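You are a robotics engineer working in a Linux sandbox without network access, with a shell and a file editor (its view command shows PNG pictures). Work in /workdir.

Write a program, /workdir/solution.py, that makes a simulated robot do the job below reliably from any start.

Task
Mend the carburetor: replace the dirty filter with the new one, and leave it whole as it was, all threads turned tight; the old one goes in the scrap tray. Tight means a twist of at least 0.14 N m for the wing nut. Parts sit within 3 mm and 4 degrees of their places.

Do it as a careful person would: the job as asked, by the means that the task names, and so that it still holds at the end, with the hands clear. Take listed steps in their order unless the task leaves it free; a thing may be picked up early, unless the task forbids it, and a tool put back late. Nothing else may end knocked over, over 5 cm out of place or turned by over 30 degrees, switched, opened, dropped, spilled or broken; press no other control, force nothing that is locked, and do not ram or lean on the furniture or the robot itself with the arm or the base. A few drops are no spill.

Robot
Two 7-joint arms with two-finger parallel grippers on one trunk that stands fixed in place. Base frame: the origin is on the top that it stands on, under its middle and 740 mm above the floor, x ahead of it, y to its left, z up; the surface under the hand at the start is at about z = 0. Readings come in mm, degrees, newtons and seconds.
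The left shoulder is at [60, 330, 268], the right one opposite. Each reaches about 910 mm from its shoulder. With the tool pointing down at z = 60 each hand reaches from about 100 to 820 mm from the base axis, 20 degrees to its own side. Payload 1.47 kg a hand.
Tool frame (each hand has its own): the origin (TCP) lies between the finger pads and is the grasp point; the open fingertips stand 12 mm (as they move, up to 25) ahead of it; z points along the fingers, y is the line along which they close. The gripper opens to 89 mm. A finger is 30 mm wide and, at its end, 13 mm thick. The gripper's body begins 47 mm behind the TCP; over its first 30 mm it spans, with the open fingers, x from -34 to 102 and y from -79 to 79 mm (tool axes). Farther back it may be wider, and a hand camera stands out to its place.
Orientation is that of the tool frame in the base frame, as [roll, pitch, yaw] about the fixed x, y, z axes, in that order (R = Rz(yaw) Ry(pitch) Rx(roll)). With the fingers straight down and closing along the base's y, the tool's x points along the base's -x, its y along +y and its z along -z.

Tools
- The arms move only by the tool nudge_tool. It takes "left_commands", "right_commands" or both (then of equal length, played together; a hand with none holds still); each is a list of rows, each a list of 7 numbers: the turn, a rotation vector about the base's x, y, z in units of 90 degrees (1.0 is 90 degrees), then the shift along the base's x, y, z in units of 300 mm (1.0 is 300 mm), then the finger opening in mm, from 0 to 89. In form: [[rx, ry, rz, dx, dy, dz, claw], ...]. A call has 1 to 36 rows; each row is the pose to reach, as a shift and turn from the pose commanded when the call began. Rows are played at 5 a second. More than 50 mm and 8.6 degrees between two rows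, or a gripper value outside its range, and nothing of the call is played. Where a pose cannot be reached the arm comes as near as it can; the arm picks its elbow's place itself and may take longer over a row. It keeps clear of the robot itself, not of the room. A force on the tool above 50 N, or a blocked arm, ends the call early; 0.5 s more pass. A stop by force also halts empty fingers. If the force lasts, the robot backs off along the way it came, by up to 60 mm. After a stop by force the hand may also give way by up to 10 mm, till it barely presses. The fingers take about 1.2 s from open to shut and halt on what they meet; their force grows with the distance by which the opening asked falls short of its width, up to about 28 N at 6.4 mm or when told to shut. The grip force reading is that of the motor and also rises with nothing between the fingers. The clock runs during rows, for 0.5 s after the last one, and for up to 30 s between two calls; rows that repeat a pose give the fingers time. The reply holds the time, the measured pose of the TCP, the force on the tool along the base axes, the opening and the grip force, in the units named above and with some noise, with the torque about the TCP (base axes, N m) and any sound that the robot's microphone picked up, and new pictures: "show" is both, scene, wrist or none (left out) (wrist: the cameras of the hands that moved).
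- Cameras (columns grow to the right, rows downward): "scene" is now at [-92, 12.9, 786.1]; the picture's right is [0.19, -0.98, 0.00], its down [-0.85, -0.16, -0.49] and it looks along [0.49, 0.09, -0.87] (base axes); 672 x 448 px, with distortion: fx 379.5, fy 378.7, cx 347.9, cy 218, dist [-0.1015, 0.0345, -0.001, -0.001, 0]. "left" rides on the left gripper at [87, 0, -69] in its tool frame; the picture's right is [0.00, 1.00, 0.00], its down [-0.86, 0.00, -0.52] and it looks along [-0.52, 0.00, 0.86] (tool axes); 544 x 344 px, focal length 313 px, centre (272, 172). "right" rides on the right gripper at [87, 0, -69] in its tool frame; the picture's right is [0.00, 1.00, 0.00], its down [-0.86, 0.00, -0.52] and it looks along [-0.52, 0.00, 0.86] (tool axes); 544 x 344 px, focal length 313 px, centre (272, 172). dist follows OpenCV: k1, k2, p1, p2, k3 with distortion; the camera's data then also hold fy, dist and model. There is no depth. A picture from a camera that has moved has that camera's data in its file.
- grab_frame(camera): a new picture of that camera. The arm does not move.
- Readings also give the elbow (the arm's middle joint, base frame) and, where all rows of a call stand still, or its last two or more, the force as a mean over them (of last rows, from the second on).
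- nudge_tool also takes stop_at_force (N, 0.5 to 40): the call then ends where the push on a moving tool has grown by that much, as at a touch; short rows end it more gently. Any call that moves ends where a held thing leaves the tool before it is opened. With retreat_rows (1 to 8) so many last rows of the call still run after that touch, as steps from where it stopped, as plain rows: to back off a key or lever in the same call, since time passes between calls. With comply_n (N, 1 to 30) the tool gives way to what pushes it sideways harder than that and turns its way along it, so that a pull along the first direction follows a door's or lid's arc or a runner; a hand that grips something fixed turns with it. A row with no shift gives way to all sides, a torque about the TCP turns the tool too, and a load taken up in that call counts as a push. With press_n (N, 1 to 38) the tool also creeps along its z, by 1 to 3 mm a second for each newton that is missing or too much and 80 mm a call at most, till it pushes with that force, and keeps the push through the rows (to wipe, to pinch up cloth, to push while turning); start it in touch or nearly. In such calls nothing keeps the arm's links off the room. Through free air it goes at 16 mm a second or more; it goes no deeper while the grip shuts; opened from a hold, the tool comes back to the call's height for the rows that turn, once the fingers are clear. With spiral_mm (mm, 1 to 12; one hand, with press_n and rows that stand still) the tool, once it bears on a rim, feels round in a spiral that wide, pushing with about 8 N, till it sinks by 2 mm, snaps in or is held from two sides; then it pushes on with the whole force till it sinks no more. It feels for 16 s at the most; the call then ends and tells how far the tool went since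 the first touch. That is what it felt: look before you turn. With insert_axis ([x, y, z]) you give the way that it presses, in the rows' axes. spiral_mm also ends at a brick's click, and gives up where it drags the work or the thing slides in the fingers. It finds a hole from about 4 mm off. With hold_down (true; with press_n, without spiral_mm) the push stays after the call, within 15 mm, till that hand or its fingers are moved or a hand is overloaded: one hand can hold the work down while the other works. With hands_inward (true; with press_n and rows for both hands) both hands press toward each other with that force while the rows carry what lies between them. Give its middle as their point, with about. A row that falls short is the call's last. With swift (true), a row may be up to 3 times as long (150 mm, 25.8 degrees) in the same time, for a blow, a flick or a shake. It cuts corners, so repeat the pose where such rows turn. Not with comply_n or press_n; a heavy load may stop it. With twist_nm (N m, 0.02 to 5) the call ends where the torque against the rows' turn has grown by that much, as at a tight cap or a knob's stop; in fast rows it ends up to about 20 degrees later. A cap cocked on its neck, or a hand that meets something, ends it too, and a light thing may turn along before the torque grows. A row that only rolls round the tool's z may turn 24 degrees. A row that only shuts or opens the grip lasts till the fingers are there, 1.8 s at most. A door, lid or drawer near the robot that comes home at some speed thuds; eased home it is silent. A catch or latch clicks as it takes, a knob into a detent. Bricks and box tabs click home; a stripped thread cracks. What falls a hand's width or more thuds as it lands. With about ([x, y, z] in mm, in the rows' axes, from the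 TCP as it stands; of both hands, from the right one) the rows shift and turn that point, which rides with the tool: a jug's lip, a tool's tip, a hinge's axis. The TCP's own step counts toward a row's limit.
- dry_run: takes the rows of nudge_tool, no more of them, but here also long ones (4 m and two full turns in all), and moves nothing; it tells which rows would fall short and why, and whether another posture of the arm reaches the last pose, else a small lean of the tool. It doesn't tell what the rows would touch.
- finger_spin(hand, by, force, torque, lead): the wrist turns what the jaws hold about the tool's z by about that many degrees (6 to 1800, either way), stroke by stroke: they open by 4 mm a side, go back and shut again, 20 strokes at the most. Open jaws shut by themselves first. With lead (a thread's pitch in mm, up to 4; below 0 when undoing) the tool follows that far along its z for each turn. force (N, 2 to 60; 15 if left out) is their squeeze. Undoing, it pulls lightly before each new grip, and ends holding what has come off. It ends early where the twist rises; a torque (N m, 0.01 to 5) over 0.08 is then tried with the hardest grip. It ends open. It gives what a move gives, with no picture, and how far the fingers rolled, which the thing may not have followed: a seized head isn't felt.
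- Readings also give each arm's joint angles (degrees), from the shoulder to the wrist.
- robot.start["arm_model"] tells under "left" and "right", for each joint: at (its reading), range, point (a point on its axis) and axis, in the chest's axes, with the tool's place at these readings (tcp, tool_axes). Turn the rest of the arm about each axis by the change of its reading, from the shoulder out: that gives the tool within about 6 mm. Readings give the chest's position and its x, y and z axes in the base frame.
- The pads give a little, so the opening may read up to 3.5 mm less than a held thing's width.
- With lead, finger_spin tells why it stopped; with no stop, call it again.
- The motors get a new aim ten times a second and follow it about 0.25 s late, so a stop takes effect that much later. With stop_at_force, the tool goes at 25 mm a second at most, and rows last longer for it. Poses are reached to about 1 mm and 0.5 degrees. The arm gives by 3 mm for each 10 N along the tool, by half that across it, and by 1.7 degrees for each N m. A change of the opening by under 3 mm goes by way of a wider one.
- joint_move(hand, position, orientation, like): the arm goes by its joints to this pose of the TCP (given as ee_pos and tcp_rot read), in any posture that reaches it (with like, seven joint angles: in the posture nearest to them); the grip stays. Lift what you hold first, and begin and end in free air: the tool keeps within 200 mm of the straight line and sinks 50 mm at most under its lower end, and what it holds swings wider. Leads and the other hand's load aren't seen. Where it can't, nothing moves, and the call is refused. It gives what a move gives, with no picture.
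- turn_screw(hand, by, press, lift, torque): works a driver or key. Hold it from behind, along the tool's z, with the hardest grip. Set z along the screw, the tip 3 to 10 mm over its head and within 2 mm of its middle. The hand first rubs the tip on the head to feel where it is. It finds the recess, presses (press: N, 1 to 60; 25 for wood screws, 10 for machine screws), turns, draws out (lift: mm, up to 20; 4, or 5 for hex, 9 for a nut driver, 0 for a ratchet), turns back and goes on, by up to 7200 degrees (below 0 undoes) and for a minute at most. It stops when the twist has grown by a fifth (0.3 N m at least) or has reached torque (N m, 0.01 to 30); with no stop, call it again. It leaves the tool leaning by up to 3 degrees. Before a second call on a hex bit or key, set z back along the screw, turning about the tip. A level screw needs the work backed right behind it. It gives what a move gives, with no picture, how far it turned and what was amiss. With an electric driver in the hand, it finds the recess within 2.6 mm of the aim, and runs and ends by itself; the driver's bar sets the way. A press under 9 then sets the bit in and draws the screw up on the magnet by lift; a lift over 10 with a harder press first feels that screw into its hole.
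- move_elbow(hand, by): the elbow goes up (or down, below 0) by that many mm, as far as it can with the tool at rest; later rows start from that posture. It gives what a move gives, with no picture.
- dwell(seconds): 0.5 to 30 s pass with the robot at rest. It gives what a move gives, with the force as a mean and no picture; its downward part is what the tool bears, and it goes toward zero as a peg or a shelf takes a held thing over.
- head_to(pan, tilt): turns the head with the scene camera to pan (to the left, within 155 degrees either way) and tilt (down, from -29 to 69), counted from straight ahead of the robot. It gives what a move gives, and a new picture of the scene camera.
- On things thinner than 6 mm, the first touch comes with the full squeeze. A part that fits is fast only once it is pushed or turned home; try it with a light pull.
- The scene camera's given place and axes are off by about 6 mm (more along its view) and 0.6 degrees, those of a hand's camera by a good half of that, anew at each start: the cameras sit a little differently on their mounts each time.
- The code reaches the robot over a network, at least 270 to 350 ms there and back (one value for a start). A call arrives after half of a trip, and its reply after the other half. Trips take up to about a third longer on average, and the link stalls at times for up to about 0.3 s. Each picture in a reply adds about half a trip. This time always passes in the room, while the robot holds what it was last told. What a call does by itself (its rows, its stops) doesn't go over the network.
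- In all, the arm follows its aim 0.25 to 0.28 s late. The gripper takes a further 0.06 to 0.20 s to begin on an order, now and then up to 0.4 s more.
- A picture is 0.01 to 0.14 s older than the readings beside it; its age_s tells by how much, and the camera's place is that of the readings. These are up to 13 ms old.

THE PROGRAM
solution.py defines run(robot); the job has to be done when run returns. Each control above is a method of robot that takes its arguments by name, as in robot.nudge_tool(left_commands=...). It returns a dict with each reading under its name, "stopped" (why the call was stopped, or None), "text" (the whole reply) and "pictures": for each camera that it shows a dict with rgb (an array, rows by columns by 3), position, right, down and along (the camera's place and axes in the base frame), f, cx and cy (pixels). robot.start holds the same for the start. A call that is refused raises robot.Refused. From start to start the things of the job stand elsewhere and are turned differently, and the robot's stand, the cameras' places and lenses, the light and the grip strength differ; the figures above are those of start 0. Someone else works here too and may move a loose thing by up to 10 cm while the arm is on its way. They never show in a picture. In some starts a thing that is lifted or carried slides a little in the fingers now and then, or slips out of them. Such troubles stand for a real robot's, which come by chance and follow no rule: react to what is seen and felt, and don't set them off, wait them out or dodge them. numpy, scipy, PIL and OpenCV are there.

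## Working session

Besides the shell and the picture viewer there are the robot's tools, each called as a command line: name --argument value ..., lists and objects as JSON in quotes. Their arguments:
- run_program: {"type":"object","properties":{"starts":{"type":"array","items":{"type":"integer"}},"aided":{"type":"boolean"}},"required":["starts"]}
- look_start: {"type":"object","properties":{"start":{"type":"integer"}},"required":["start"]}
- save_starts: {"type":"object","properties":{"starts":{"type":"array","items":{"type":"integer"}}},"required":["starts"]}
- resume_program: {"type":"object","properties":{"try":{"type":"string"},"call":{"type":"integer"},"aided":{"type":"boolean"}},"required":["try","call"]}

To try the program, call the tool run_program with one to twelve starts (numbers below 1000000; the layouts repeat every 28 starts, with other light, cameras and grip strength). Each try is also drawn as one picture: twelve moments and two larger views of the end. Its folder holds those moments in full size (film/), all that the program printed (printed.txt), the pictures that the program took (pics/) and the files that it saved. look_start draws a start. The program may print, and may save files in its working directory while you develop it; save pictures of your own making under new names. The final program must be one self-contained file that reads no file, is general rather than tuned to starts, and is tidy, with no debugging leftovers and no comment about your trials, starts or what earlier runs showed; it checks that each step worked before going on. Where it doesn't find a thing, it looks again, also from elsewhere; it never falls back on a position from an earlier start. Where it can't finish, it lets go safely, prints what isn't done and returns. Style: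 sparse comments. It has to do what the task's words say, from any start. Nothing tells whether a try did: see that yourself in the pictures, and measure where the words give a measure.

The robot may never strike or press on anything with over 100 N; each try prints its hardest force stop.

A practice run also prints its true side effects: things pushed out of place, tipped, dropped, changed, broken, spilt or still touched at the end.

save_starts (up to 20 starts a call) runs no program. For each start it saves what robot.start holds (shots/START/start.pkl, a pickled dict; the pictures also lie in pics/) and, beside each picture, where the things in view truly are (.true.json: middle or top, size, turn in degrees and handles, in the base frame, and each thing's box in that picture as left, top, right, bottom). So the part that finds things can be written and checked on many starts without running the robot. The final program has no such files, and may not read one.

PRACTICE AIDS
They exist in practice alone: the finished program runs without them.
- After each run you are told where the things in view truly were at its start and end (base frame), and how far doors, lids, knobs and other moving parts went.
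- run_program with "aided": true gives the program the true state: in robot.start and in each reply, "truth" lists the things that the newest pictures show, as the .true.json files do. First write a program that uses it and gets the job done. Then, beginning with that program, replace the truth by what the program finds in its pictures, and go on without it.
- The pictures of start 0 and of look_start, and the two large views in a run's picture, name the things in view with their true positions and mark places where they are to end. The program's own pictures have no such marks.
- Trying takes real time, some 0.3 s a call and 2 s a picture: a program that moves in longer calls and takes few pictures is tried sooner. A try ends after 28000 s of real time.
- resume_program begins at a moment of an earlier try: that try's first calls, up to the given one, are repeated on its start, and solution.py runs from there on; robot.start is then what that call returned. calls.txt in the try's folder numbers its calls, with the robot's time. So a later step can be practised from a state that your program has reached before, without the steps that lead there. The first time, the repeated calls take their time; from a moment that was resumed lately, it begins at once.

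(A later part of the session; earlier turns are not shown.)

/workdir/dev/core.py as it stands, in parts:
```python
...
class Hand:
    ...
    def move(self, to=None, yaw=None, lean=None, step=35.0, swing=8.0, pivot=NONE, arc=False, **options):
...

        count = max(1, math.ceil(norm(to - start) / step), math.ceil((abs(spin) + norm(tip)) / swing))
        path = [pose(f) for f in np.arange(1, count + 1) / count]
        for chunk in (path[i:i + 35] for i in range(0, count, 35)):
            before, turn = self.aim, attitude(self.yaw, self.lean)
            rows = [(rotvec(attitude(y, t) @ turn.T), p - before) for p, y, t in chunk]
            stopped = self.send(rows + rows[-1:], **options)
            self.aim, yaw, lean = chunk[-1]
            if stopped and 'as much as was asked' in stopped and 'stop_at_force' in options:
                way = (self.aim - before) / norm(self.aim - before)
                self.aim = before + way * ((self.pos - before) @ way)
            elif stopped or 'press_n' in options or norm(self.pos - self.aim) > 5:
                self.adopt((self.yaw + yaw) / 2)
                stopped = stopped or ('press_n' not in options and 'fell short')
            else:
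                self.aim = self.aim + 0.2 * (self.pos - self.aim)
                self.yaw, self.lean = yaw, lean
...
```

```bash
cd /workdir; sed -n '70,345p' runs/018_start1/printed.txt | cut -c1-190 | sed 's/ nudge / /; s/stop_at_force/saf/; s/the force on the tool changed by as much as was asked.*/touch/' | awk 'NR>14' | head -230
```

```text
check_hold  wing nut [ 426.6 -149.   231.6] yaw -90 tilt 0.2 e0.74 c0.99 s1.00 TRUE [427.0, -147.0, 243.0] yaw -90.0 tilt 0 err [-0.4 -2.  -1.9] off [-4.  -0.3 28.8]
  . r 7  [425.3, -142.0, 84.7] a-89 l1 w 14.5 F [ 0.2  0.8 -0.4] Mz 0.01 j3 11 j7 -64 el 121 t 175.7
  . r 11 {'saf': 5} [425.2, -141.5, 35.3] a-89 l1 w 14.5 F [ 0.1 -0.5  0.3] Mz -0.01 j3 10 j7 -62 el 157 t 178.8
  . r 11 {'saf': 4} [425.7, -142.6, 27.0] a-89 l1 w 14.5 F [0.3 0.  0.4] Mz 0.02 j3 10 j7 -61 el 166 t 181.4
     >> stopped in row 9 (right hand): touch
lower -1.8 wing nut [ 425.4 -146.3   -1.9] yaw -90 tilt 0.2 e0.74 c0.99 s1.00 TRUE [426.0, -144.0, 10.0] yaw -90.0 tilt 0 err [-0.6 -2.3 -2.4]
  . r 2  [424.8, -142.5, 27.1] a-89 l1 w 47.5 F [ 0.1 -0.1  0.1] Mz -0.02 j3 10 j7 -61 el 162 t 183.2
  . r 4  [423.6, -142.0, 73.5] a-89 l1 w 47.5 F [ 0.2 -0.7 -0.3] Mz 0.0 j3 11 j7 -63 el 127 t 184.9
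  . r 7  [423.8, -142.6, 257.4] a-89 l1 w 79.6 F [-0.1  0.   0.4] Mz -0.01 j3 10 j7 -66 el 42 t 187.3
  . r 3  [424.9, -86.7, 258.5] a-89 l1 w 79.6 F [-0.5 -0.6  0.7] Mz -0.01 j3 15 j7 -59 el 70 t 188.8
  pic 7 right
  search wing nut [ 425.7 -143.6    0. ] t0 e0.76 c0.98 s1.00 sc0.17 | [ 425.7 -143.6   -0. ] t0 e0.76 c0.98 s1.00 sc0.17 | [ 285.5 -163.5   11.3] t120 e0.49 c1.00 s1.00 sc0.11 0.8s
settle True wing nut [ 425.7 -143.6    0. ] yaw 90 tilt 0.0 e0.76 c0.98 s1.00 TRUE [426.0, -144.0, 10.0] yaw -90.0 tilt 0 err [-0.3  0.4 -0.5]
find  wing nut [ 425.7 -143.6    0. ] yaw 90 tilt 0.0 e0.76 c0.98 s1.00 TRUE [426.0, -144.0, 10.0] yaw -90.0 tilt 0 err [-0.3  0.4 -0.5]
  . r 6  [299.1, 6.8, 260.3] a-89 l1 w 79.6 F [ 0.3  0.4 -0.6] Mz -0.02 j3 25 j7 -42 el 29 t 192.2
  pic 8 right
  search lid [299.7  29.3 143. ] t0 e0.93 c1.00 s0.86 sc0.35 | [318.4  -0.9   0. ] t0 e0.22 c1.00 s1.00 sc0.11 | [318.3  -0.8   0. ] t0 e0.22 c1.00 s1.00 sc0.11 0.2s
settle True lid [299.8  29.3 142.9] yaw -0 tilt 0.1 e0.93 c1.00 s0.86 TRUE [300.0, 30.0, 159.0] yaw 90.0 tilt 0 err [-0.3 -0.7 -0.6]
find  lid [299.8  29.3 142.9] yaw -0 tilt 0.1 e0.93 c1.00 s0.86 TRUE [300.0, 30.0, 159.0] yaw 90.0 tilt 0 err [-0.3 -0.7 -0.6]
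  . r 2  [298.0, 26.9, 237.0] a-89 l1 w 74.7 F [-0.2  0.1  0. ] Mz -0.02 j3 27 j7 -39 el 49 t 194.3
  pic 9 right
track 0.4 lid [300.   29.  142.9] yaw -0 tilt 0.1 e0.94 c0.99 s0.97 TRUE [300.0, 30.0, 159.0] yaw 90.0 tilt 0 err [-0.  -1.  -0.6]
  . r 2  [298.4, 28.2, 222.5] a-89 l1 w 74.7 F [-0.8  0.  -0.3] Mz -0.03 j3 28 j7 -38 el 51 t 196.2
  . r 9 {'saf': 6} [301.2, 29.8, 183.4] a-89 l1 w 74.7 F [-0.1  0.4  0. ] Mz 0.04 j3 28 j7 -37 el 65 t 198.8
  . r 2  [301.0, 29.8, 183.6] a-89 l1 w 43.0 F [ 0.  -0.2  0.4] Mz -0.01 j3 28 j7 -37 el 65 t 201.4
  . r 5  [302.1, 30.7, 199.8] a-89 l1 w 38.4 F [-0.2 -0.9 -0.3] Mz 0.0 j3 28 j7 -38 el 63 t 203.3
  pic 10 scene
free_spot [ 399.9 -425.8    0. ] lid [302.2  29.9 159.1] yaw -0 tilt 0.1 e0.94 c0.99 s0.97 TRUE [300.0, 30.0, 159.0] yaw 91.0 tilt 0 err [ 2.1 -0.1 15.6]
  . r 3  [300.3, 29.7, 202.0] a-90 l1 w 5.5 F [-0.4 -0.4 -0.2] Mz 0.03 j3 28 j7 -38 el 64 t 205.2
     >> stopped in row 3 (right hand): the force on the tool passed its limit at 50 N (the readings are from after the stop); the commanded pose is now the measured one
Trying again: stopped in row 3 (right hand): the force on the tool passed its limit at 50 N (the readings are from after the stop); the commanded pose is now the measured one.
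  . r 2  [300.3, 29.7, 202.0] a-90 l1 w 5.5 F [ 0.1  0.3 -0.1] Mz 0.01 j3 28 j7 -38 el 64 t 206.5
  . r 2  [300.2, 29.7, 201.9] a-90 l1 w 47.5 F [-0.2  0.1 -0.1] Mz 0.0 j3 28 j7 -38 el 64 t 208.6
  . r 3  [299.9, 30.4, 260.4] a-90 l1 w 47.5 F [0.6 0.5 0.1] Mz 0.01 j3 27 j7 -39 el 51 t 210.0
recover  lid [299.9  28.9 161.3] yaw -0 tilt 0.5 e0.94 c0.99 s0.97 TRUE [300.0, 30.0, 159.0] yaw 91.0 tilt 0 err [ 0.1 -1.1 17.8]
  . r 2  [298.6, 8.0, 257.5] a-90 l0 w 80.5 F [-1.  -0.1  0.1] Mz 0.02 j3 26 j7 -40 el 34 t 211.3
  pic 11 right
  search lid [299.9  28.9 143. ] t0 e0.92 c1.00 s0.86 sc0.34 | [318.2  -4.5   0. ] t0 e0.23 c1.00 s1.00 sc0.11 | [281.3 -14.1   0. ] t0 e0.20 c1.00 s1.00 sc0.10 0.2s
settle True lid [299.9  28.9 142.9] yaw -0 tilt 0.0 e0.92 c1.00 s0.86 TRUE [300.0, 30.0, 159.0] yaw 91.0 tilt 0 err [-0.1 -1.1 -0.6]
find  lid [299.9  28.9 142.9] yaw -0 tilt 0.0 e0.92 c1.00 s0.86 TRUE [300.0, 30.0, 159.0] yaw 91.0 tilt 0 err [-0.1 -1.1 -0.6]
  . r 2  [299.3, 29.2, 237.3] a-90 l0 w 74.7 F [-1.   0.3 -0.3] Mz 0.01 j3 28 j7 -37 el 54 t 213.4
  pic 12 right
track 0.0 lid [300.   28.8 142.9] yaw -0 tilt 0.0 e0.93 c0.99 s0.97 TRUE [300.0, 30.0, 159.0] yaw 91.0 tilt 0 err [-0.  -1.2 -0.6]
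  . r 2  [299.1, 30.1, 222.6] a-90 l0 w 74.7 F [ 0.  -0.3 -0.2] Mz -0.02 j3 28 j7 -37 el 55 t 215.3
  . r 9 {'saf': 6} [298.7, 28.3, 182.9] a-90 l0 w 74.7 F [-0.3  0.4  0.2] Mz -0.02 j3 29 j7 -36 el 65 t 218.0
  . r 2  [299.0, 28.2, 183.2] a-90 l0 w 43.4 F [-0.  -0.1  0.3] Mz 0.01 j3 29 j7 -36 el 65 t 220.6
  . r 4  [299.7, 29.4, 199.0] a-90 l0 w 43.4 F [ 0.3 -0.1 -1.9] Mz -0.01 j3 28 j7 -36 el 64 t 222.2
  pic 13 scene
free_spot [ 399.9 -425.8    0. ] lid [299.7  30.  158.7] yaw -0 tilt 0.0 e0.93 c0.99 s0.97 TRUE [300.0, 31.0, 174.0] yaw 90.0 tilt 0 err [-0.3 -1.   0.2]
  . r 3  [298.0, 27.9, 258.2] a-90 l0 w 43.4 F [-0.6  0.4 -2.1] Mz 0.02 j3 27 j7 -37 el 47 t 224.2
  . r 15  [401.9, -425.4, 261.3] a-90 l0 w 43.4 F [ 0.9  0.2 -1.5] Mz -0.02 j3 -15 j7 -99 el -14 t 228.1
  pic 14 right
check_hold  lid [ 402.3 -424.2  220.7] yaw -0 tilt 0.1 e0.78 c0.99 s0.72 TRUE [402.0, -423.0, 236.0] yaw 90.0 tilt 0 err [ 0.3 -1.2  0.2] off [ 1.3  0.3 40.6]
  . r 6  [400.0, -429.7, 97.7] a-90 l0 w 43.4 F [-0.6  1.1 -2.3] Mz -0.02 j3 -19 j7 -102 el 57 t 231.0
  . r 11 {'saf': 5} [400.1, -427.6, 47.9] a-90 l0 w 43.4 F [-0.1  0.5 -2. ] Mz 0.02 j3 -19 j7 -105 el 109 t 234.1
  . r 12 {'saf': 4} [399.4, -426.9, 40.5] a-90 l0 w 43.4 F [-0.6  0.1 -2.7] Mz 0.0 j3 -19 j7 -106 el 115 t 236.6
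     >> stopped in row 8 (right hand): touch
lower -0.1 lid [ 399.9 -425.7   -0.1] yaw -0 tilt 0.1 e0.78 c0.99 s0.72 TRUE [400.0, -425.0, 16.0] yaw 90.0 tilt 0 err [-0.1 -0.7 -0.6]
  . r 2  [399.5, -426.9, 40.5] a-90 l0 w 64.8 F [ 0.1  0.2 -0.3] Mz -0.01 j3 -19 j7 -106 el 115 t 238.3
  . r 4  [398.7, -427.2, 84.6] a-90 l0 w 64.8 F [-0.6 -0.2  0.3] Mz 0.03 j3 -19 j7 -102 el 68 t 239.9
  . r 6  [399.9, -426.7, 260.5] a-90 l0 w 80.0 F [-0.6  0.3  0. ] Mz -0.02 j3 -15 j7 -99 el -17 t 242.1
  . r 3  [400.7, -363.5, 260.5] a-90 l0 w 80.0 F [-0.4  0.1 -0.4] Mz -0.02 j3 -9 j7 -91 el -23 t 243.6
  pic 15 right
  search lid [ 399.7 -425.5    0. ] t0 e0.97 c1.00 s1.00 sc0.48 | [ 440.7 -454.7    0. ] t0 e0.20 c0.55 s1.00 sc0.09 | [ 392.5 -496.   143. ] t0 e0.22 c0.86 s1.00 sc0.08 0.2s
settle True lid [ 399.7 -425.5    0. ] yaw -0 tilt 0.0 e0.97 c1.00 s1.00 TRUE [400.0, -425.0, 16.0] yaw 90.0 tilt 0 err [-0.3 -0.5 -0.5]
find  lid [ 399.7 -425.5    0. ] yaw -0 tilt 0.0 e0.97 c1.00 s1.00 TRUE [400.0, -425.0, 16.0] yaw 90.0 tilt 0 err [-0.3 -0.5 -0.5]
  . r 3  [400.3, -362.1, 317.2] a-90 l0 w 80.0 F [-1.3 -0.4 -0.5] Mz 0.02 j3 -9 j7 -91 el -26 t 245.9
  . r joint 0  [396.0, -564.3, 379.9] a-105 l0 w 80.0 F [-0.8 -0.1  0.4] Mz 0.0 j3 -2 j7 -109 el 50 t 248.4
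  . l 10  [341.2, 294.5, 261.0] a165 l0 w 79.9 F [-0.3  0.1  0.1] Mz -0.02 j3 25 j7 -26 el -80 t 251.4
  pic 16 left
  search scrap tray [277.6 309.3   0. ] t0 e0.91 c1.00 s1.00 sc0.32 | [277.6 309.4   0. ] t0 e0.98 c1.00 s1.00 sc0.32 | [277.6 309.3   0. ] t0 e0.92 c1.00 s1.00 sc0.32 0.2s
settle True scrap tray [277.6 309.3   0. ] yaw 90 tilt 0.0 e0.91 c1.00 s1.00 TRUE err [-2.4 -0.7  0. ]
find  scrap tray [277.6 309.3   0. ] yaw 90 tilt 0.0 e0.91 c1.00 s1.00 TRUE err [-2.4 -0.7  0. ]
  . l 17  [292.9, 22.3, 299.8] a39 l0 w 79.9 F [-0.6  0.6 -0.5] Mz -0.01 j3 34 j7 -100 el -16 t 256.4
  pic 17 left
  . l 9  [300.6, 20.0, 260.0] a99 l0 w 79.9 F [-0.1  0.  -0.4] Mz 0.02 j3 45 j7 -45 el -27 t 259.7
  pic 18 left
calibrate  left mount [0.64, -0.8, 0.04, 0.01, 0.03, 0.01] stud [299.88, 29.2, 0.0]
  . l 2  [293.8, 51.5, 259.9] a105 l0 w 79.9 F [-0.3  0.6  1.2] Mz -0.02 j3 42 j7 -44 el -56 t 261.7
  pic 19 left
  search dirty filter [300.1  29.1  98. ] t0 e0.89 c1.00 s0.80 sc0.32 | [304.2  64.4   0. ] t0 e0.51 c0.99 s1.00 sc0.20 | [304.2  64.4   0. ] t0 e0.51 c0.99 s1.00 sc0.20 0.2s
settle True dirty filter [300.   28.7  96.5] yaw 0 tilt 2.6 e0.97 c1.00 s0.80 TRUE [300.0, 30.0, 123.0] yaw 90.0 tilt 0 err [ 0.7 -2.2 -1.5]
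find  dirty filter [300.   28.7  96.5] yaw 0 tilt 2.6 e0.97 c1.00 s0.80 TRUE [300.0, 30.0, 123.0] yaw 90.0 tilt 0 err [ 0.7 -2.2 -1.5]
  . l 7  [362.4, -8.7, 260.9] a60 l2 w 51.9 F [-0.2 -1.3  0.1] Mz 0.0 j3 46 j7 -74 el 81 t 264.9
  . l 3  [363.3, -11.0, 193.9] a60 l2 w 51.9 F [ 0.5 -0.3  0.5] Mz 0.04 j3 47 j7 -70 el 106 t 266.4
  pic 20 left
track 2.6 dirty filter [299.2  31.2  96.5] yaw 0 tilt 2.6 e0.72 c1.00 s0.60 TRUE [300.0, 30.0, 123.0] yaw 90.0 tilt 0 err [-0.1  0.3 -1.5]
  . l 2  [362.6, -7.8, 179.8] a60 l2 w 51.9 F [ 0.3 -0.3  0.3] Mz 0.02 j3 47 j7 -70 el 106 t 268.2
  . l 10 {'saf': 6} [360.9, -4.8, 138.4] a60 l2 w 51.9 F [-0.4  0.3 -0.1] Mz -0.02 j3 46 j7 -67 el 128 t 271.1
  . l 2  [360.9, -4.9, 138.6] a60 l2 w 22.5 F [-0.3  0.1  0.3] Mz 0.01 j3 46 j7 -67 el 128 t 273.2
  . l 4  [361.1, -5.9, 154.4] a60 l2 w 22.5 F [-0.5  0.  -1.8] Mz -0.02 j3 46 j7 -68 el 118 t 274.8
  . l 5  [360.4, -4.7, 258.5] a60 l2 w 22.5 F [-0.1 -0.4 -2.3] Mz 0.03 j3 45 j7 -74 el 74 t 276.8
  . l 10  [339.9, 276.0, 260.6] a60 l0 w 22.5 F [ 0.2  0.4 -1.6] Mz -0.01 j3 14 j7 -118 el -85 t 279.6
  pic 21 left
check_hold  dirty filter [278.9 309.4 219.9] yaw 0 tilt 0.9 e0.80 c1.00 s0.22 TRUE [279.0, 310.0, 245.0] yaw 90.0 tilt 1 err [ 0.2 -0.3 -0.1] off [ 1.2 69.5 40.7]
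  pic 22 left
track 9.0 scrap tray [280.9 317.6   0. ] yaw 90 tilt 0.0 e0.91 c1.00 s0.25 TRUE err [0.9 7.6 0. ]
  . l 6  [339.0, 277.3, 89.2] a60 l0 w 21.2 F [-0.1 -0.2 -1.1] Mz -0.02 j3 20 j7 -118 el -10 t 283.1
  . l 9 {'saf': 5} [338.9, 275.2, 52.6] a60 l0 w 21.2 F [-0.8 -0.4 -1. ] Mz -0.03 j3 21 j7 -117 el 34 t 285.8
  . l 12 {'saf': 4} [338.7, 275.2, 45.8] a60 l0 w 21.2 F [-0.3  0.6 -1. ] Mz -0.01 j3 22 j7 -116 el 44 t 288.2
     >> stopped in row 8 (left hand): touch
lower 1.1 dirty filter [277.6 308.7   5.3] yaw 0 tilt 0.9 e0.91 c1.00 s0.25 TRUE [278.0, 309.0, 29.0] yaw 86.0 tilt 0 err [-0.  -0.   1.3]
  . l 2  [337.8, 275.2, 45.7] a60 l0 w 42.8 F [-0.   0.1 -0. ] Mz 0.03 j3 22 j7 -116 el 42 t 289.9
  . l 4  [339.3, 276.3, 90.7] a60 l0 w 42.8 F [ 0.2 -0.6  1.1] Mz 0.01 j3 19 j7 -118 el -9 t 291.5
  . l 6  [339.3, 276.2, 258.4] a60 l0 w 79.4 F [ 0.  -0.7  0.7] Mz 0.01 j3 13 j7 -118 el -88 t 293.7
  . l 15  [334.4, 293.1, 260.1] a165 l0 w 79.4 F [-0.5 -0.4  0. ] Mz 0.0 j3 31 j7 -31 el -82 t 297.6
  pic 23 left
  search dirty filter [277.  308.3   0. ] t0 e1.00 c1.00 s1.00 sc0.38 | [277.  308.3   0. ] t0 e1.00 c1.00 s1.00 sc0.38 | [277.  308.3   0. ] t0 e1.00 c1.00 s1.00 sc0.38 0.1s
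settle True dirty filter [277.  308.3   0. ] yaw 0 tilt 0.0 e0.99 c1.00 s1.00 TRUE [278.0, 309.0, 29.0] yaw 86.0 tilt 0 err [-1.  -0.7 -4. ]
find  dirty filter [277.  308.3   0. ] yaw 0 tilt 0.0 e0.99 c1.00 s1.00 TRUE [278.0, 309.0, 29.0] yaw 86.0 tilt 0 err [-1.  -0.7 -4. ]
  . l 3  [334.7, 293.8, 320.1] a165 l0 w 79.4 F [-0.4 -0.3  0. ] Mz -0.04 j3 28 j7 -31 el -77 t 299.7
  . l joint 0  [395.8, 565.9, 380.4] a105 l0 w 79.4 F [ 0.  -0.5  0.5] Mz 0.01 j3 -1 j7 -110 el 47 t 302.3
  . r 14  [285.3, -174.2, 258.9] a-120 l0 w 80.0 F [-0.7 -1.   0.3] Mz 0.0 j3 32 j7 -51 el -131 t 306.8
  !! ELBOW [-131.4, -271.5, 489.9]
  pic 24 right
  search new filter [ 248.6 -228.2    0. ] t0 e1.00 c0.92 s1.00 sc0.39 | [ 248.6 -228.1    0. ] t0 e1.00 c0.92 s1.00 sc0.39 | [ 263.7 -205.     0. ] t0 e0.49 c0.22 s1.00 sc0.11 0.2s
settle True new filter [ 248.6 -228.2    0. ] yaw 0 tilt 0.0 e1.00 c0.92 s1.00 TRUE [249.0, -228.0, 25.0] yaw -10.0 tilt 0 err [-0.4 -0.2  0. ]
find  new filter [ 248.6 -228.2    0. ] yaw 0 tilt 0.0 e1.00 c0.92 s1.00 TRUE [249.0, -228.0, 25.0] yaw -10.0 tilt 0 err [-0.4 -0.2  0. ]
  . r 11  [296.9, -179.2, 259.9] a-45 l0 w 51.9 F [ 0.  -0.1 -0.1] Mz 0.02 j3 18 j7 -115 el -97 t 310.7
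  !! ELBOW [-97.1, -340.5, 520.7]
  . r 6  [295.4, -178.3, 102.6] a-45 l0 w 51.9 F [ 0.2 -0.4 -0.1] Mz 0.01 j3 24 j7 -115 el -35 t 312.8
  pic 25 right
track 0.4 new filter [ 248.5 -228.5    0. ] yaw 0 tilt 0.0 e0.99 c0.79 s0.62 TRUE [249.0, -228.0, 25.0] yaw -10.0 tilt 0 err [-0.5 -0.5  0. ]
  . r 2  [297.1, -179.8, 87.1] a-45 l0 w 51.9 F [ 0.4 -0.2 -0.3] Mz -0.02 j3 25 j7 -115 el -20 t 314.6
  . r 10 {'saf': 6} [298.4, -178.7, 46.3] a-45 l0 w 51.9 F [-0.8 -0.3  0.1] Mz -0.04 j3 27 j7 -113 el 29 t 317.5
  . r 2  [297.9, -178.9, 46.0] a-45 l0 w 22.7 F [-0.2 -0.3  0.2] Mz -0.02 j3 27 j7 -113 el 29 t 319.5
  . r 4  [298.2, -179.8, 61.8] a-45 l0 w 22.7 F [-0.4  0.4 -1.6] Mz 0.02 j3 26 j7 -114 el 8 t 321.2
  . r 7  [297.3, -178.8, 262.0] a-45 l0 w 22.7 F [ 0.3  0.6 -0.9] Mz -0.02 j3 18 j7 -115 el -98 t 323.5
  !! ELBOW [-98.2, -339.2, 521.5]
  . r 9  [349.0, 77.9, 258.9] a-45 l0 w 22.7 F [-0.8  0.6 -0.8] Mz 0.01 j3 44 j7 -77 el 121 t 326.1
  pic 26 right
check_hold  new filter [301.3  26.8 212.1] yaw 0 tilt 1.0 e0.98 c0.71 s0.28 TRUE [300.0, 28.0, 238.0] yaw -10.0 tilt 0 err [ 1.  -1.  -0.9] off [ -2.7 -70.   46.7]
  . r 4  [345.9, 81.0, 161.8] a-45 l0 w 22.7 F [-0.6  0.5 -0.9] Mz 0.01 j3 43 j7 -72 el 153 t 328.5
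  pic 27 right
check_hold  new filter [298.3  30.7 116. ] yaw 0 tilt 1.4 e1.00 c0.71 s0.28 TRUE [297.0, 32.0, 141.0] yaw -10.0 tilt 0 err [ 0.9 -0.9  0. ] off [ -2.3 -69.2  45.8]
  . r 4 {'saf': 6} [346.9, 79.6, 150.4] a-45 l0 w 22.7 F [ 0.4 -1.  -0.6] Mz 0.0 j3 42 j7 -71 el 157 t 331.0
  . r 11 {'saf': 5} [347.6, 79.6, 144.8] a-45 l1 w 22.7 F [ 1.4 -0.8 -1.3] Mz 0.06 j3 42 j7 -72 el 159 t 333.2
     >> stopped in row 7 (right hand): touch
lower 1.0 new filter [299.9  29.1  99.2] yaw 0 tilt 1.1 e1.00 c0.71 s0.28 TRUE [298.0, 30.0, 125.0] yaw -10.0 tilt 1 err [ 1.7 -0.5 -0.8]
  . r 2  [347.5, 80.4, 145.2] a-45 l0 w 44.8 F [ 0.1 -0.3  0.1] Mz 0.02 j3 42 j7 -71 el 163 t 335.0
  . r 4  [347.7, 79.3, 191.7] a-45 l0 w 44.8 F [ 0.3 -0.1  0. ] Mz 0.01 j3 43 j7 -74 el 140 t 336.7
  . r 3  [347.7, 83.0, 261.7] a-45 l0 w 80.1 F [-0.2 -0.5 -0.3] Mz -0.02 j3 44 j7 -76 el 126 t 338.3
  . r 4  [316.3, 17.2, 260.4] a-45 l0 w 80.1 F [ 0.3 -0.3 -0.7] Mz 0.0 j3 40 j7 -88 el 37 t 339.9
  pic 28 right
  search new filter [299.4  29.4  98. ] t0 e1.00 c0.96 s0.82 sc0.31 | [315.4  12.4   0. ] t0 e0.27 c0.28 s1.00 sc0.06 | [315.4  12.4   0. ] t0 e0.27 c0.28 s1.00 sc0.06 0.3s
settle True new filter [299.3  29.6  98.3] yaw 0 tilt 0.2 e1.00 c0.96 s0.82 TRUE [300.0, 30.0, 123.0] yaw -10.0 tilt 0 err [-0.6 -0.5  0.3]
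find  new filter [299.3  29.6  98.3] yaw 0 tilt 0.2 e1.00 c0.96 s0.82 TRUE [300.0, 30.0, 123.0] yaw -10.0 tilt 0 err [-0.6 -0.5  0.3]
  . r 13  [368.9, -375.9, 263.8] a-60 l0 w 80.1 F [-1.1  0.3  0.3] Mz 0.01 j3 2 j7 -129 el -48 t 344.4
find RAISED Slipped('fell short')
Trying again: fell short.
  . r 2  [369.1, -375.9, 263.7] a-60 l0 w 88.9 F [ 0.  -0.2  0.1] Mz -0.03 j3 2 j7 -129 el -48 t 346.0
recover  
  . r 3  [369.1, -374.9, 318.5] a-60 l0 w 88.9 F [ 1.  -0.5 -1.1] Mz 0.02 j3 1 j7 -129 el -49 t 347.5
  . r joint 0  [396.1, -564.2, 379.7] a-105 l0 w 88.9 F [ 0.1 -0.2  0.4] Mz 0.03 j3 -4 j7 -109 el 50 t 349.8
  pic 29 scene
  search lid [ 404.6 -421.5    0. ] t0 e0.87 c1.00 s1.00 sc0.43 | [354.6  29.8   0. ] t0 e0.74 c0.66 s1.00 sc0.29 | [385.8  55.4   0. ] t0 e0.69 c0.53 s1.00 sc0.28 0.5s
  . r 8  [421.9, -363.6, 259.4] a-105 l0 w 79.9 F [0.8 0.7 0.5] Mz -0.04 j3 15 j7 -86 el 6 t 354.1
  pic 30 right
  search lid [ 399.9 -425.8    0. ] t0 e0.95 c1.00 s1.00 sc0.46 | [ 399.9 -425.8    0. ] t0 e0.95 c1.00 s1.00 sc0.46 | [ 444.2 -455.     0. ] t0 e0.16 c0.53 s1.00 sc0.08 0.2s
settle True lid [ 399.9 -425.8    0. ] yaw -0 tilt 0.0 e0.95 c1.00 s1.00 TRUE [400.0, -425.0, 16.0] yaw 90.0 tilt 0 err [-0.1 -0.8 -0.5]
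find  lid [ 399.9 -425.8    0. ] yaw -0 tilt 0.0 e0.95 c1.00 s1.00 TRUE [400.0, -425.0, 16.0] yaw 90.0 tilt 0 err [-0.1 -0.8 -0.5]
  . r 3  [402.8, -426.9, 259.6] a-105 l0 w 74.7 F [-0.3 -0.6  0.4] Mz 0.0 j3 8 j7 -94 el 1 t 356.4
  . r 6  [399.2, -423.9, 94.7] a-105 l0 w 74.7 F [0.8 0.5 0.4] Mz 0.03 j3 9 j7 -92 el 67 t 358.5
  pic 31 right
track 0.7 lid [ 399.6 -426.4    0. ] yaw -0 tilt 0.0 e0.96 c0.99 s0.97 TRUE [400.0, -425.0, 16.0] yaw 90.0 tilt 0 err [-0.4 -1.4 -0.5]
  . r 2  [399.2, -426.6, 79.7] a-105 l0 w 74.7 F [0.6 0.9 0.1] Mz -0.02 j3 9 j7 -92 el 80 t 360.4
  . r 9 {'saf': 6} [398.8, -426.1, 40.4] a-105 l0 w 74.7 F [1.  0.2 0. ] Mz 0.0 j3 8 j7 -91 el 115 t 363.1
  . r 2  [399.0, -426.1, 40.7] a-105 l0 w 46.1 F [-0.1 -0.   0.6] Mz -0.01 j3 8 j7 -91 el 111 t 365.1
  . r 4  [399.3, -426.9, 55.3] a-105 l0 w 46.1 F [-0.2 -0.3 -1.2] Mz 0.0 j3 8 j7 -91 el 101 t 366.8
  . r 7  [399.7, -430.1, 260.6] a-105 l0 w 46.1 F [-0.7 -0.7 -1.8] Mz 0.0 j3 8 j7 -94 el 0 t 369.1
  . r 15  [297.5, 29.5, 261.5] a-105 l0 w 46.1 F [ 0.8 -0.3 -2.3] Mz -0.01 j3 56 j7 -30 el 10 t 373.0
  pic 32 right
check_hold  lid [297.7  28.9 220.7] yaw -0 tilt 0.1 e0.88 c0.99 s0.72 TRUE [298.0, 30.0, 236.0] yaw 90.0 tilt 0 err [-0.2 -1.1  0.2] off [-0.6  0.4 40.8]
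  . r 2  [299.4, 31.7, 229.1] a-105 l0 w 46.1 F [-0.3  0.6 -2.1] Mz 0.01 j3 58 j7 -28 el 25 t 375.0
  pic 33 right
check_hold  lid [299.   31.3 187.9] yaw -0 tilt 0.2 e0.86 c1.00 s0.72 TRUE [299.0, 32.0, 204.0] yaw 90.0 tilt 0 err [ 0.  -0.6 -0.6] off [-0.5 -0.3 41.2]
  . r 9 {'saf': 6} [300.7, 29.5, 191.4] a-105 l0 w 46.1 F [ 0.9 -0.7 -1.8] Mz -0.02 j3 60 j7 -26 el 44 t 378.5
  . r 12 {'saf': 5} [300.7, 29.6, 183.6] a-105 l0 w 46.1 F [ 0.2 -0.5 -2.5] Mz 0.0 j3 61 j7 -26 el 48 t 381.2
     >> stopped in row 9 (right hand): touch
lower -0.6 lid [300.3  29.2 142.4] yaw -0 tilt 0.3 e0.86 c1.00 s0.72 TRUE [301.0, 30.0, 159.0] yaw 90.0 tilt 0 err [-0.7 -0.7 -1.1]
  . r 2  [300.8, 29.7, 183.7] a-105 l0 w 68.1 F [-0.1  0.  -0.3] Mz -0.02 j3 61 j7 -26 el 48 t 382.9
  . r 4  [300.3, 29.6, 228.3] a-105 l0 w 68.1 F [-0.5 -0.1 -0.2] Mz -0.02 j3 57 j7 -28 el 26 t 384.6
  . r 3  [294.9, 9.0, 259.5] a-105 l0 w 79.8 F [ 0.4  0.4 -0.5] Mz 0.01 j3 51 j7 -34 el -8 t 386.1
  pic 34 right
  search lid [300.7  29.9 143. ] t0 e0.94 c1.00 s0.86 sc0.35 | [237.9 -68.6   0. ] t0 e0.17 c1.00 s1.00 sc0.12 | [289.2   1.4   0. ] t0 e0.21 c1.00 s1.00 sc0.11 0.2s
settle True lid [300.7  29.8 142.8] yaw -0 tilt 0.0 e0.93 c1.00 s0.86 TRUE [301.0, 30.0, 159.0] yaw 90.0 tilt 0 err [-0.3 -0.2 -0.7]
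find  lid [300.7  29.8 142.8] yaw -0 tilt 0.0 e0.93 c1.00 s0.86 TRUE [301.0, 30.0, 159.0] yaw 90.0 tilt 0 err [-0.3 -0.2 -0.7]
  . r 6  [442.6, -85.8, 261.2] a-105 l0 w 79.8 F [-0.3 -0.5 -0.1] Mz 0.0 j3 42 j7 -46 el 79 t 389.3
  pic 35 right
  search wing nut [ 426.3 -143.6    0. ] t0 e0.73 c0.99 s1.00 sc0.18 | [ 426.2 -143.7    0. ] t0 e0.73 c0.99 s1.00 sc0.18 | [335.3  -6.8   7.3] t90 e0.53 c0.99 s1.00 sc0.12 0.7s
settle True wing nut [ 426.3 -143.6    0. ] yaw -90 tilt 0.0 e0.73 c0.99 s1.00 TRUE [426.0, -144.0, 10.0] yaw -90.0 tilt 0 err [ 0.3  0.4 -0.5]
find  wing nut [ 426.3 -143.6    0. ] yaw -90 tilt 0.0 e0.73 c0.99 s1.00 TRUE [426.0, -144.0, 10.0] yaw -90.0 tilt 0 err [ 0.3  0.4 -0.5]
  . r 3  [428.1, -145.0, 263.4] a-90 l0 w 47.9 F [ 0.6 -0.7  0.1] Mz 0.01 j3 36 j7 -72 el 30 t 391.9
  . r 7  [428.6, -140.5, 80.6] a-90 l0 w 47.9 F [ 0.6  0.3 -1. ] Mz 0.04 j3 39 j7 -60 el 132 t 394.1
  pic 36 right
track 0.5 wing nut [ 425.9 -144.     0. ] yaw -89 tilt 0.0 e0.81 c0.96 s1.00 TRUE [426.0, -144.0, 10.0] yaw -90.0 tilt 0 err [-0.1  0.  -0.5]
  . r 2  [426.1, -143.2, 66.3] a-89 l0 w 47.9 F [ 0.   0.5 -0.2] Mz -0.01 j3 38 j7 -58 el 139 t 396.0
  . r 9 {'saf': 6} [424.3, -145.1, 27.1] a-89 l0 w 47.9 F [-0.3 -0.2  0. ] Mz -0.01 j3 34 j7 -52 el 176 t 398.7
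  . r 2  [424.4, -145.4, 27.2] a-89 l0 w 14.1 F [ 0.1  0.1 -0. ] Mz 0.0 j3 34 j7 -52 el 176 t 400.8
  . r 4  [424.8, -144.8, 42.9] a-89 l0 w 14.1 F [ 0.5 -0.1 -0.2] Mz -0.01 j3 36 j7 -55 el 160 t 402.4
  . r 8  [421.7, -142.7, 258.6] a-89 l0 w 14.1 F [ 0.2 -0.1  1.8] Mz -0.01 j3 36 j7 -73 el 23 t 404.9
  . r 12  [301.4, 30.1, 258.1] a-4 l0 w 14.1 F [-0.7  0.5 -1.1] Mz -0.01 j3 45 j7 -127 el 32 t 408.1
  pic 37 right
check_hold  wing nut [303.1  29.3 227.5] yaw -4 tilt 1.1 e0.81 c0.95 s1.00 TRUE [300.0, 30.0, 241.0] yaw -4.0 tilt 0 err [ 3.  -0.7 -4. ] off [-1.8 -0.7 30.6]
  . r 3  [296.9, 29.3, 220.1] a-4 l0 w 14.1 F [-0.7 -0.1  0.3] Mz -0.02 j3 46 j7 -126 el 42 t 410.4
  pic 38 right
check_hold  wing nut [298.   28.4 190.5] yaw -4 tilt 0.6 e0.70 c0.98 s1.00 TRUE [296.0, 29.0, 203.0] yaw -4.0 tilt 0 err [ 2.  -0.6 -3. ] off [-1.2 -0.8 29.6]
  . r 13 {'saf': 3} [298.1, 29.7, 209.9] a-4 l0 w 14.1 F [ 0.4 -0.4  0.1] Mz -0.02 j3 46 j7 -126 el 46 t 414.2
     >> stopped in row 11 (right hand): touch
lower -2.7 wing nut [299.2  28.8 180.3] yaw -4 tilt 0.6 e0.70 c0.98 s1.00 TRUE [297.0, 30.0, 193.0] yaw -4.0 tilt 0 err [ 2.2 -1.2 -3.2]
  . r 35 {'press_n': 3} [300.0, 30.1, 208.4] a-274 l1 w 14.1 F [2.4 6.  2.5] Mz 0.01 j3 74 j7 127 el -26 t 422.1
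  . r 9 {'saf': 3.5} [300.0, 30.1, 208.4] a-274 l1 w 14.1 F [-0.5  0.6  0.8] Mz -0.03 j3 74 j7 128 el -25 t 423.6
     >> stopped in row 4 (right hand): touch
  . r 2  [300.0, 30.1, 208.4] a-274 l1 w 14.1 F [0.1 0.5 0.3] Mz -0.04 j3 74 j7 127 el -25 t 424.9
nut_holds True wing nut [301.   31.5 178.8] yaw 86 tilt 1.1 e0.70 c0.98 s1.00 TRUE [300.0, 30.0, 191.0] yaw 87.0 tilt 0 err [ 0.9  1.3 -2.7]
  . r 2  [300.0, 30.1, 208.3] a-274 l1 w 47.3 F [-0.1  0.2  0.1] Mz 0.04 j3 74 j7 127 el -25 t 426.8
  . r 2  [300.0, 30.1, 208.3] a-274 l1 w 69.5 F [ 0.1 -0.1 -0. ] Mz -0.01 j3 74 j7 127 el -25 t 428.4
  . r 2  [298.9, 29.3, 231.1] a-274 l0 w 69.5 F [-0.1  0.2  0.4] Mz 0.01 j3 71 j7 128 el -33 t 429.7
  pic 39 right
nut_on_stud True wing nut [300.1  29.3 179.7] yaw 71 tilt 0.0 e0.52 c1.00 s1.00 TRUE [300.0, 30.0, 191.0] yaw 87.0 tilt 0 err [ 0.1 -0.7 -1.8]
  . r 2  [299.3, 30.5, 259.3] a-274 l0 w 47.7 F [-0.1  0.3 -0.1] Mz 0.02 j3 68 j7 128 el -31 t 431.6
  . r 22  [300.4, 29.0, 260.1] a-109 l0 w 47.7 F [ 0.3 -0.9 -0.4] Mz 0.0 j3 44 j7 -23 el 29 t 436.8
  . r 2  [300.1, 28.8, 233.7] a-109 l0 w 47.7 F [-0.3 -0.2 -0.2] Mz 0.0 j3 45 j7 -22 el 36 t 438.1
  . r 7 {'saf': 6} [299.7, 28.4, 205.6] a-109 l0 w 47.7 F [ 0.1 -0.2  0. ] Mz 0.04 j3 46 j7 -21 el 45 t 440.4
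  . r 2  [299.5, 28.5, 205.7] a-109 l0 w 15.6 F [-0.3 -0.1  0.1] Mz 0.02 j3 46 j7 -21 el 45 t 442.4
  . r 13 {'twist_nm': 0.15} [300.3, 31.0, 205.3] a-289 l1 w 15.6 F [ 5.5  7.  -3.1] Mz 0.07 j3 72 j7 148 el -5 t 445.9
  . r 2  [300.3, 31.0, 205.3] a-289 l1 w 47.6 F [-0.1  0.   0. ] Mz 0.03 j3 72 j7 148 el -5 t 448.1
  . r 10  [300.5, 27.8, 207.1] a-109 l0 w 47.6 F [ 0.4 -0.7  0. ] Mz 0.0 j3 46 j7 -21 el 48 t 451.0
  . r 2  [299.6, 28.3, 206.5] a-109 l0 w 15.4 F [-1.2  0.2 -0. ] Mz 0.01 j3 46 j7 -21 el 48 t 453.1
  . r 13 {'twist_nm': 0.15} [300.3, 31.2, 206.3] a-289 l0 w 14.9 F [3.4 7.3 0.1] Mz 0.06 j3 71 j7 148 el -4 t 456.5
```

View /workdir/runs/018_start1/film.png

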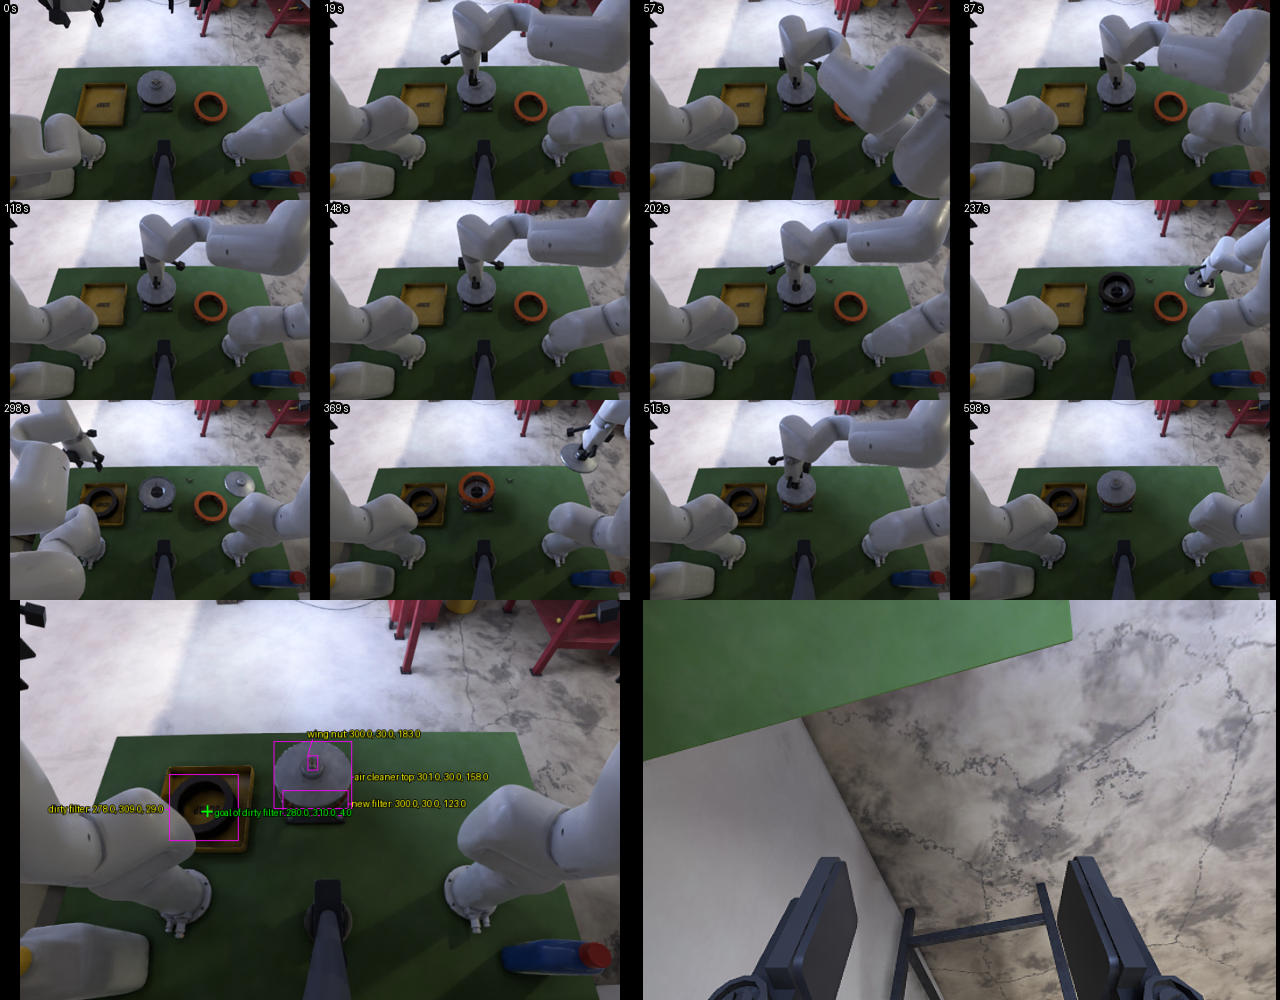

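```bash
cd /workdir; ls -la --time-style=full-iso runs/017_start1 runs/018_start1 | cut -c30- | head -30; sed -n '/a-289 l0 w 14.9/,$p' runs/018_start1/printed.txt | cut -c1-130 | head -32; cat dev/vis.py | head -80
```

```text
4096 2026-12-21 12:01:16.539078514 +0000 .
4096 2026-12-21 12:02:57.259077535 +0000 ..
4450 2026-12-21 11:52:36.032381036 +0000 000_scene.pkl
2975 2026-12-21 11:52:52.192662044 +0000 001_right.pkl
2975 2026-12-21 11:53:06.140513586 +0000 002_right.pkl
2975 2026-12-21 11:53:20.474532908 +0000 003_right.pkl
2975 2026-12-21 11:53:35.117044432 +0000 004_right.pkl
4574 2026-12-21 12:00:04.639079213 +0000 005_scene.pkl
4574 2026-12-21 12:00:16.834628779 +0000 006_scene.pkl
1596 1970-01-01 00:00:00.000000000 +0000 calls.txt
4096 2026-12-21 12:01:16.455078515 +0000 film
2377 1970-01-01 00:00:00.000000000 +0000 film.png
4096 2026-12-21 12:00:16.807516505 +0000 pics
8766 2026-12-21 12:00:16.899079094 +0000 printed.txt
0275 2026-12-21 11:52:19.073006426 +0000 solution.py



4096 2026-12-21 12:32:57.751060032 +0000 .
4096 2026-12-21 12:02:57.259077535 +0000 ..
4450 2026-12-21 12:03:18.087077332 +0000 000_scene.pkl
2975 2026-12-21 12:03:38.047077138 +0000 001_right.pkl
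2975 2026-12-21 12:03:51.608816001 +0000 002_right.pkl
2975 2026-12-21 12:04:06.836097329 +0000 003_right.pkl
2975 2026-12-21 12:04:21.396420480 +0000 004_right.pkl
4574 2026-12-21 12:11:33.742487044 +0000 005_scene.pkl
2851 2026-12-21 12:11:50.817738416 +0000 006_right.pkl
2851 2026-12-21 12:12:39.047653939 +0000 007_right.pkl
  . r nudge 13 {'twist_nm': 0.15} [300.3, 31.2, 206.3] a-289 l0 w 14.9 F [3.4 7.3 0.1] Mz 0.06 j3 71 j7 148 el -4 t 456.5
  . r nudge 2  [300.3, 31.2, 206.3] a-289 l0 w 48.4 F [-0.1  0.1  0. ] Mz 0.0 j3 71 j7 148 el -1 t 458.8
  . r nudge 10  [299.3, 29.2, 205.7] a-109 l0 w 48.4 F [ 0.1  0.6 -0.5] Mz 0.01 j3 46 j7 -20 el 50 t 461.7
  . r nudge 2  [299.5, 28.9, 205.5] a-109 l0 w 15.3 F [ 0.7 -0.5  0.1] Mz 0.0 j3 46 j7 -20 el 50 t 463.7
  . r nudge 13 {'twist_nm': 0.15} [300.1, 30.1, 205.0] a-289 l0 w 15.2 F [ 0.3  3.4 -1.4] Mz 0.03 j3 70 j7 149 el 6 t 467.2
  . r nudge 2  [299.9, 28.7, 204.8] a-289 l0 w 47.8 F [-0.1  0.5 -0.2] Mz 0.03 j3 70 j7 149 el 5 t 469.0
  . r nudge 10  [300.1, 28.6, 204.8] a-109 l0 w 47.8 F [ 0.3 -0.8 -0.1] Mz 0.01 j3 45 j7 -20 el 48 t 471.9
  . r nudge 2  [299.7, 28.9, 204.8] a-109 l0 w 14.3 F [-0.7  0.2 -0. ] Mz 0.05 j3 45 j7 -20 el 48 t 474.0
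  . r nudge 13 {'twist_nm': 0.15} [300.2, 30.6, 204.7] a-289 l0 w 14.3 F [ 0.2  5.  -0.2] Mz 0.03 j3 70 j7 150 el 3 t 477.4
  . r nudge 2  [300.3, 30.5, 204.6] a-289 l0 w 47.6 F [-0.2 -0.1  0.1] Mz 0.0 j3 70 j7 150 el 3 t 479.7
  . r nudge 10  [300.1, 28.0, 205.2] a-109 l0 w 47.6 F [-0.2  0.3 -0.5] Mz 0.0 j3 44 j7 -20 el 50 t 482.6
  . r nudge 2  [299.5, 28.2, 205.1] a-109 l0 w 14.5 F [-1.4  0.2  0.2] Mz 0.04 j3 44 j7 -20 el 50 t 484.7
  . r nudge 13 {'twist_nm': 0.15} [300.5, 31.1, 204.7] a-289 l1 w 14.5 F [ 2.8  7.  -0.4] Mz 0.03 j3 69 j7 150 el 8 t 488.2
  . r nudge 2  [300.5, 31.1, 204.6] a-289 l1 w 47.6 F [-0.2  0.2 -0.1] Mz 0.01 j3 69 j7 151 el 13 t 490.4
  . r nudge 10  [299.1, 27.8, 203.8] a-109 l0 w 47.6 F [-0.9 -0.3 -0.6] Mz -0.02 j3 44 j7 -20 el 49 t 493.3
  . r nudge 2  [299.4, 27.6, 203.8] a-109 l0 w 14.4 F [0.1 0.1 0.1] Mz 0.03 j3 44 j7 -20 el 49 t 495.4
  . r nudge 13 {'twist_nm': 0.15} [300.7, 31.7, 203.5] a-289 l0 w 14.4 F [ 3.2 10.  -0.3] Mz -0.01 j3 68 j7 152 el 15 t 498.9
  . r nudge 2  [300.8, 31.7, 203.4] a-289 l1 w 47.4 F [ 0.3  0.1 -0.1] Mz -0.02 j3 68 j7 152 el 15 t 501.1
  . r nudge 10  [298.9, 27.4, 203.3] a-109 l0 w 47.4 F [-0.2  0.7 -0.6] Mz -0.01 j3 43 j7 -20 el 48 t 504.0
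  . r nudge 2  [299.1, 27.3, 203.2] a-109 l0 w 14.5 F [ 0.3 -0.2 -0. ] Mz 0.02 j3 43 j7 -20 el 48 t 506.0
  . r nudge 13 {'twist_nm': 0.15} [300.5, 31.5, 203.0] a-289 l1 w 14.5 F [ 5.8 11.2  0. ] Mz 0.02 j3 67 j7 152 el 14 t 509.5
  . r nudge 2  [300.5, 31.5, 203.0] a-289 l1 w 47.5 F [-0.3  0.1  0.2] Mz -0.01 j3 67 j7 152 el 15 t 511.8
  . r nudge 10  [299.6, 27.0, 203.3] a-109 l0 w 47.5 F [-0.7  0.  -0.4] Mz -0.02 j3 43 j7 -20 el 52 t 514.6
  . r nudge 2  [299.1, 27.1, 203.2] a-109 l0 w 14.4 F [-1.   0.4  0.1] Mz 0.06 j3 43 j7 -20 el 52 t 516.6
  . r nudge 31 {'twist_nm': 0.15} [300.7, 31.8, 202.6] a-289 l0 w 14.4 F [ 1.8  7.3 -0.2] Mz 0.05 j3 67 j7 153 el 18 t 523.7
  . r nudge 2  [300.7, 31.8, 202.6] a-289 l0 w 47.8 F [-0.   0.1  0.1] Mz -0.02 j3 67 j7 153 el 18 t 526.0
  . r nudge 10  [298.9, 27.4, 202.0] a-109 l0 w 47.8 F [-0.3 -0.5 -0.3] Mz 0.0 j3 43 j7 -20 el 48 t 528.9
  . r nudge 2  [299.1, 27.2, 201.8] a-109 l0 w 14.4 F [ 0.5 -0.2 -0.1] Mz -0.04 j3 43 j7 -20 el 48 t 530.7
  . r nudge 31 {'twist_nm': 0.15} [300.5, 31.9, 201.4] a-289 l1 w 14.4 F [ 5.4  9.8 -0.2] Mz 0.05 j3 66 j7 153 el 20 t 537.8
  . r nudge 2  [300.6, 31.9, 201.4] a-289 l1 w 47.8 F [0.  0.3 0.2] Mz -0.03 j3 66 j7 153 el 20 t 540.1
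  . r nudge 10  [300.6, 28.7, 201.1] a-109 l0 w 47.8 F [ 0.8 -0.5 -0.3] Mz 0.02 j3 43 j7 -20 el 53 t 542.9
  . r nudge 2  [299.5, 28.8, 200.8] a-109 l0 w 14.5 F [-1.3  0.3  0.1] Mz 0.03 j3 43 j7 -20 el 53 t 545.1
import math
import cv2
import numpy as np
from scipy.spatial.transform import Rotation as Rot

RNG = np.random.default_rng(0)
UP = np.array([0.0, 0.0, 1.0])


def rz(deg):
    return Rot.from_euler('z', deg, degrees=True).as_matrix()


def turned(vec):
    return Rot.from_rotvec(vec, degrees=True).as_matrix()


def ramp(x, lo, hi):
    return np.clip((x - lo) / (hi - lo), 0, 1)


# An edge sample is [point, tangent, normal of one face, normal of the other, 1 if a crease shows].
def outline_normals(outline):
    side = np.roll(outline, -1, 0) - outline
    return np.c_[side[:, 1], -side[:, 0]] / np.linalg.norm(side, axis=1)[:, None]


def lathe(profile, corners, step, crease=0):
    profile = np.array(profile, float)
    normals = outline_normals(profile)
    rows = []
    for i in corners:
        r, z = profile[i]
        for a in np.linspace(0, 2 * np.pi, round(2 * np.pi * r / step), endpoint=False):
            out = np.array([math.cos(a), math.sin(a), 0])
            faces = [n[0] * out + n[1] * UP for n in (normals[i - 1], normals[i])]
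            rows.append(np.r_[r * out + z * UP, np.cross(UP, out), faces[0], faces[1], crease])
    return np.array(rows)


def prism(outline, lo, hi, step, axes=np.eye(3), skip=(), crease=1, ends=(0, 1)):
    outline = np.array(outline, float)
    normals = np.c_[outline_normals(outline), np.zeros(len(outline))]
    rows = []

    def edge(a, b, n1, n2):
        length = np.linalg.norm(b - a)
        n = max(1, round(length / step))
        for k in range(n):
            parts = a + (b - a) * (k + 0.5) / n, (b - a) / length, n1, n2
            rows.append(np.r_[np.concatenate([v @ axes for v in parts]), crease])
    for i, (a, b) in enumerate(zip(outline, np.roll(outline, -1, 0))):
        if i not in skip:
            for end in ends:
                z = (lo, hi)[end]
                edge(np.r_[a, z], np.r_[b, z], normals[i], UP * (2 * end - 1))
            if (i - 1) % len(outline) not in skip:
                edge(np.r_[a, lo], np.r_[a, hi], normals[i - 1], normals[i])
    return np.array(rows)


class View:
    def __init__(self, pic, mount=np.zeros(6), hidden=()):
        axes = np.array([pic['right'], pic['down'], pic['along']], float)
        self.eye = np.array(pic['position'], float) + mount[:3] @ axes
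        self.axes = turned(mount[3:]).T @ axes
        self.focal = np.array([pic['f'], pic.get('fy', pic['f'])])
        self.centre = np.array([pic['cx'], pic['cy']]) - 0.5
        self.dist = np.array(pic.get('dist', np.zeros(5)), float)
        self.rgb = cv2.GaussianBlur(pic['rgb'].astype(np.float32), (0, 0), 0.6)
        self.clear = np.zeros(self.rgb.shape[:2], np.float32)
        self.clear[2:-2, 2:-2] = 1
        for solid in hidden:
            cv2.fillConvexPoly(self.clear, cv2.convexHull(self.project(solid).astype(np.int32)), 0)
        self.fields = {}

    def distort(self, x, y):
        if self.dist.any():
            k1, k2, p1, p2, k3 = self.dist
            r2 = x * x + y * y
```

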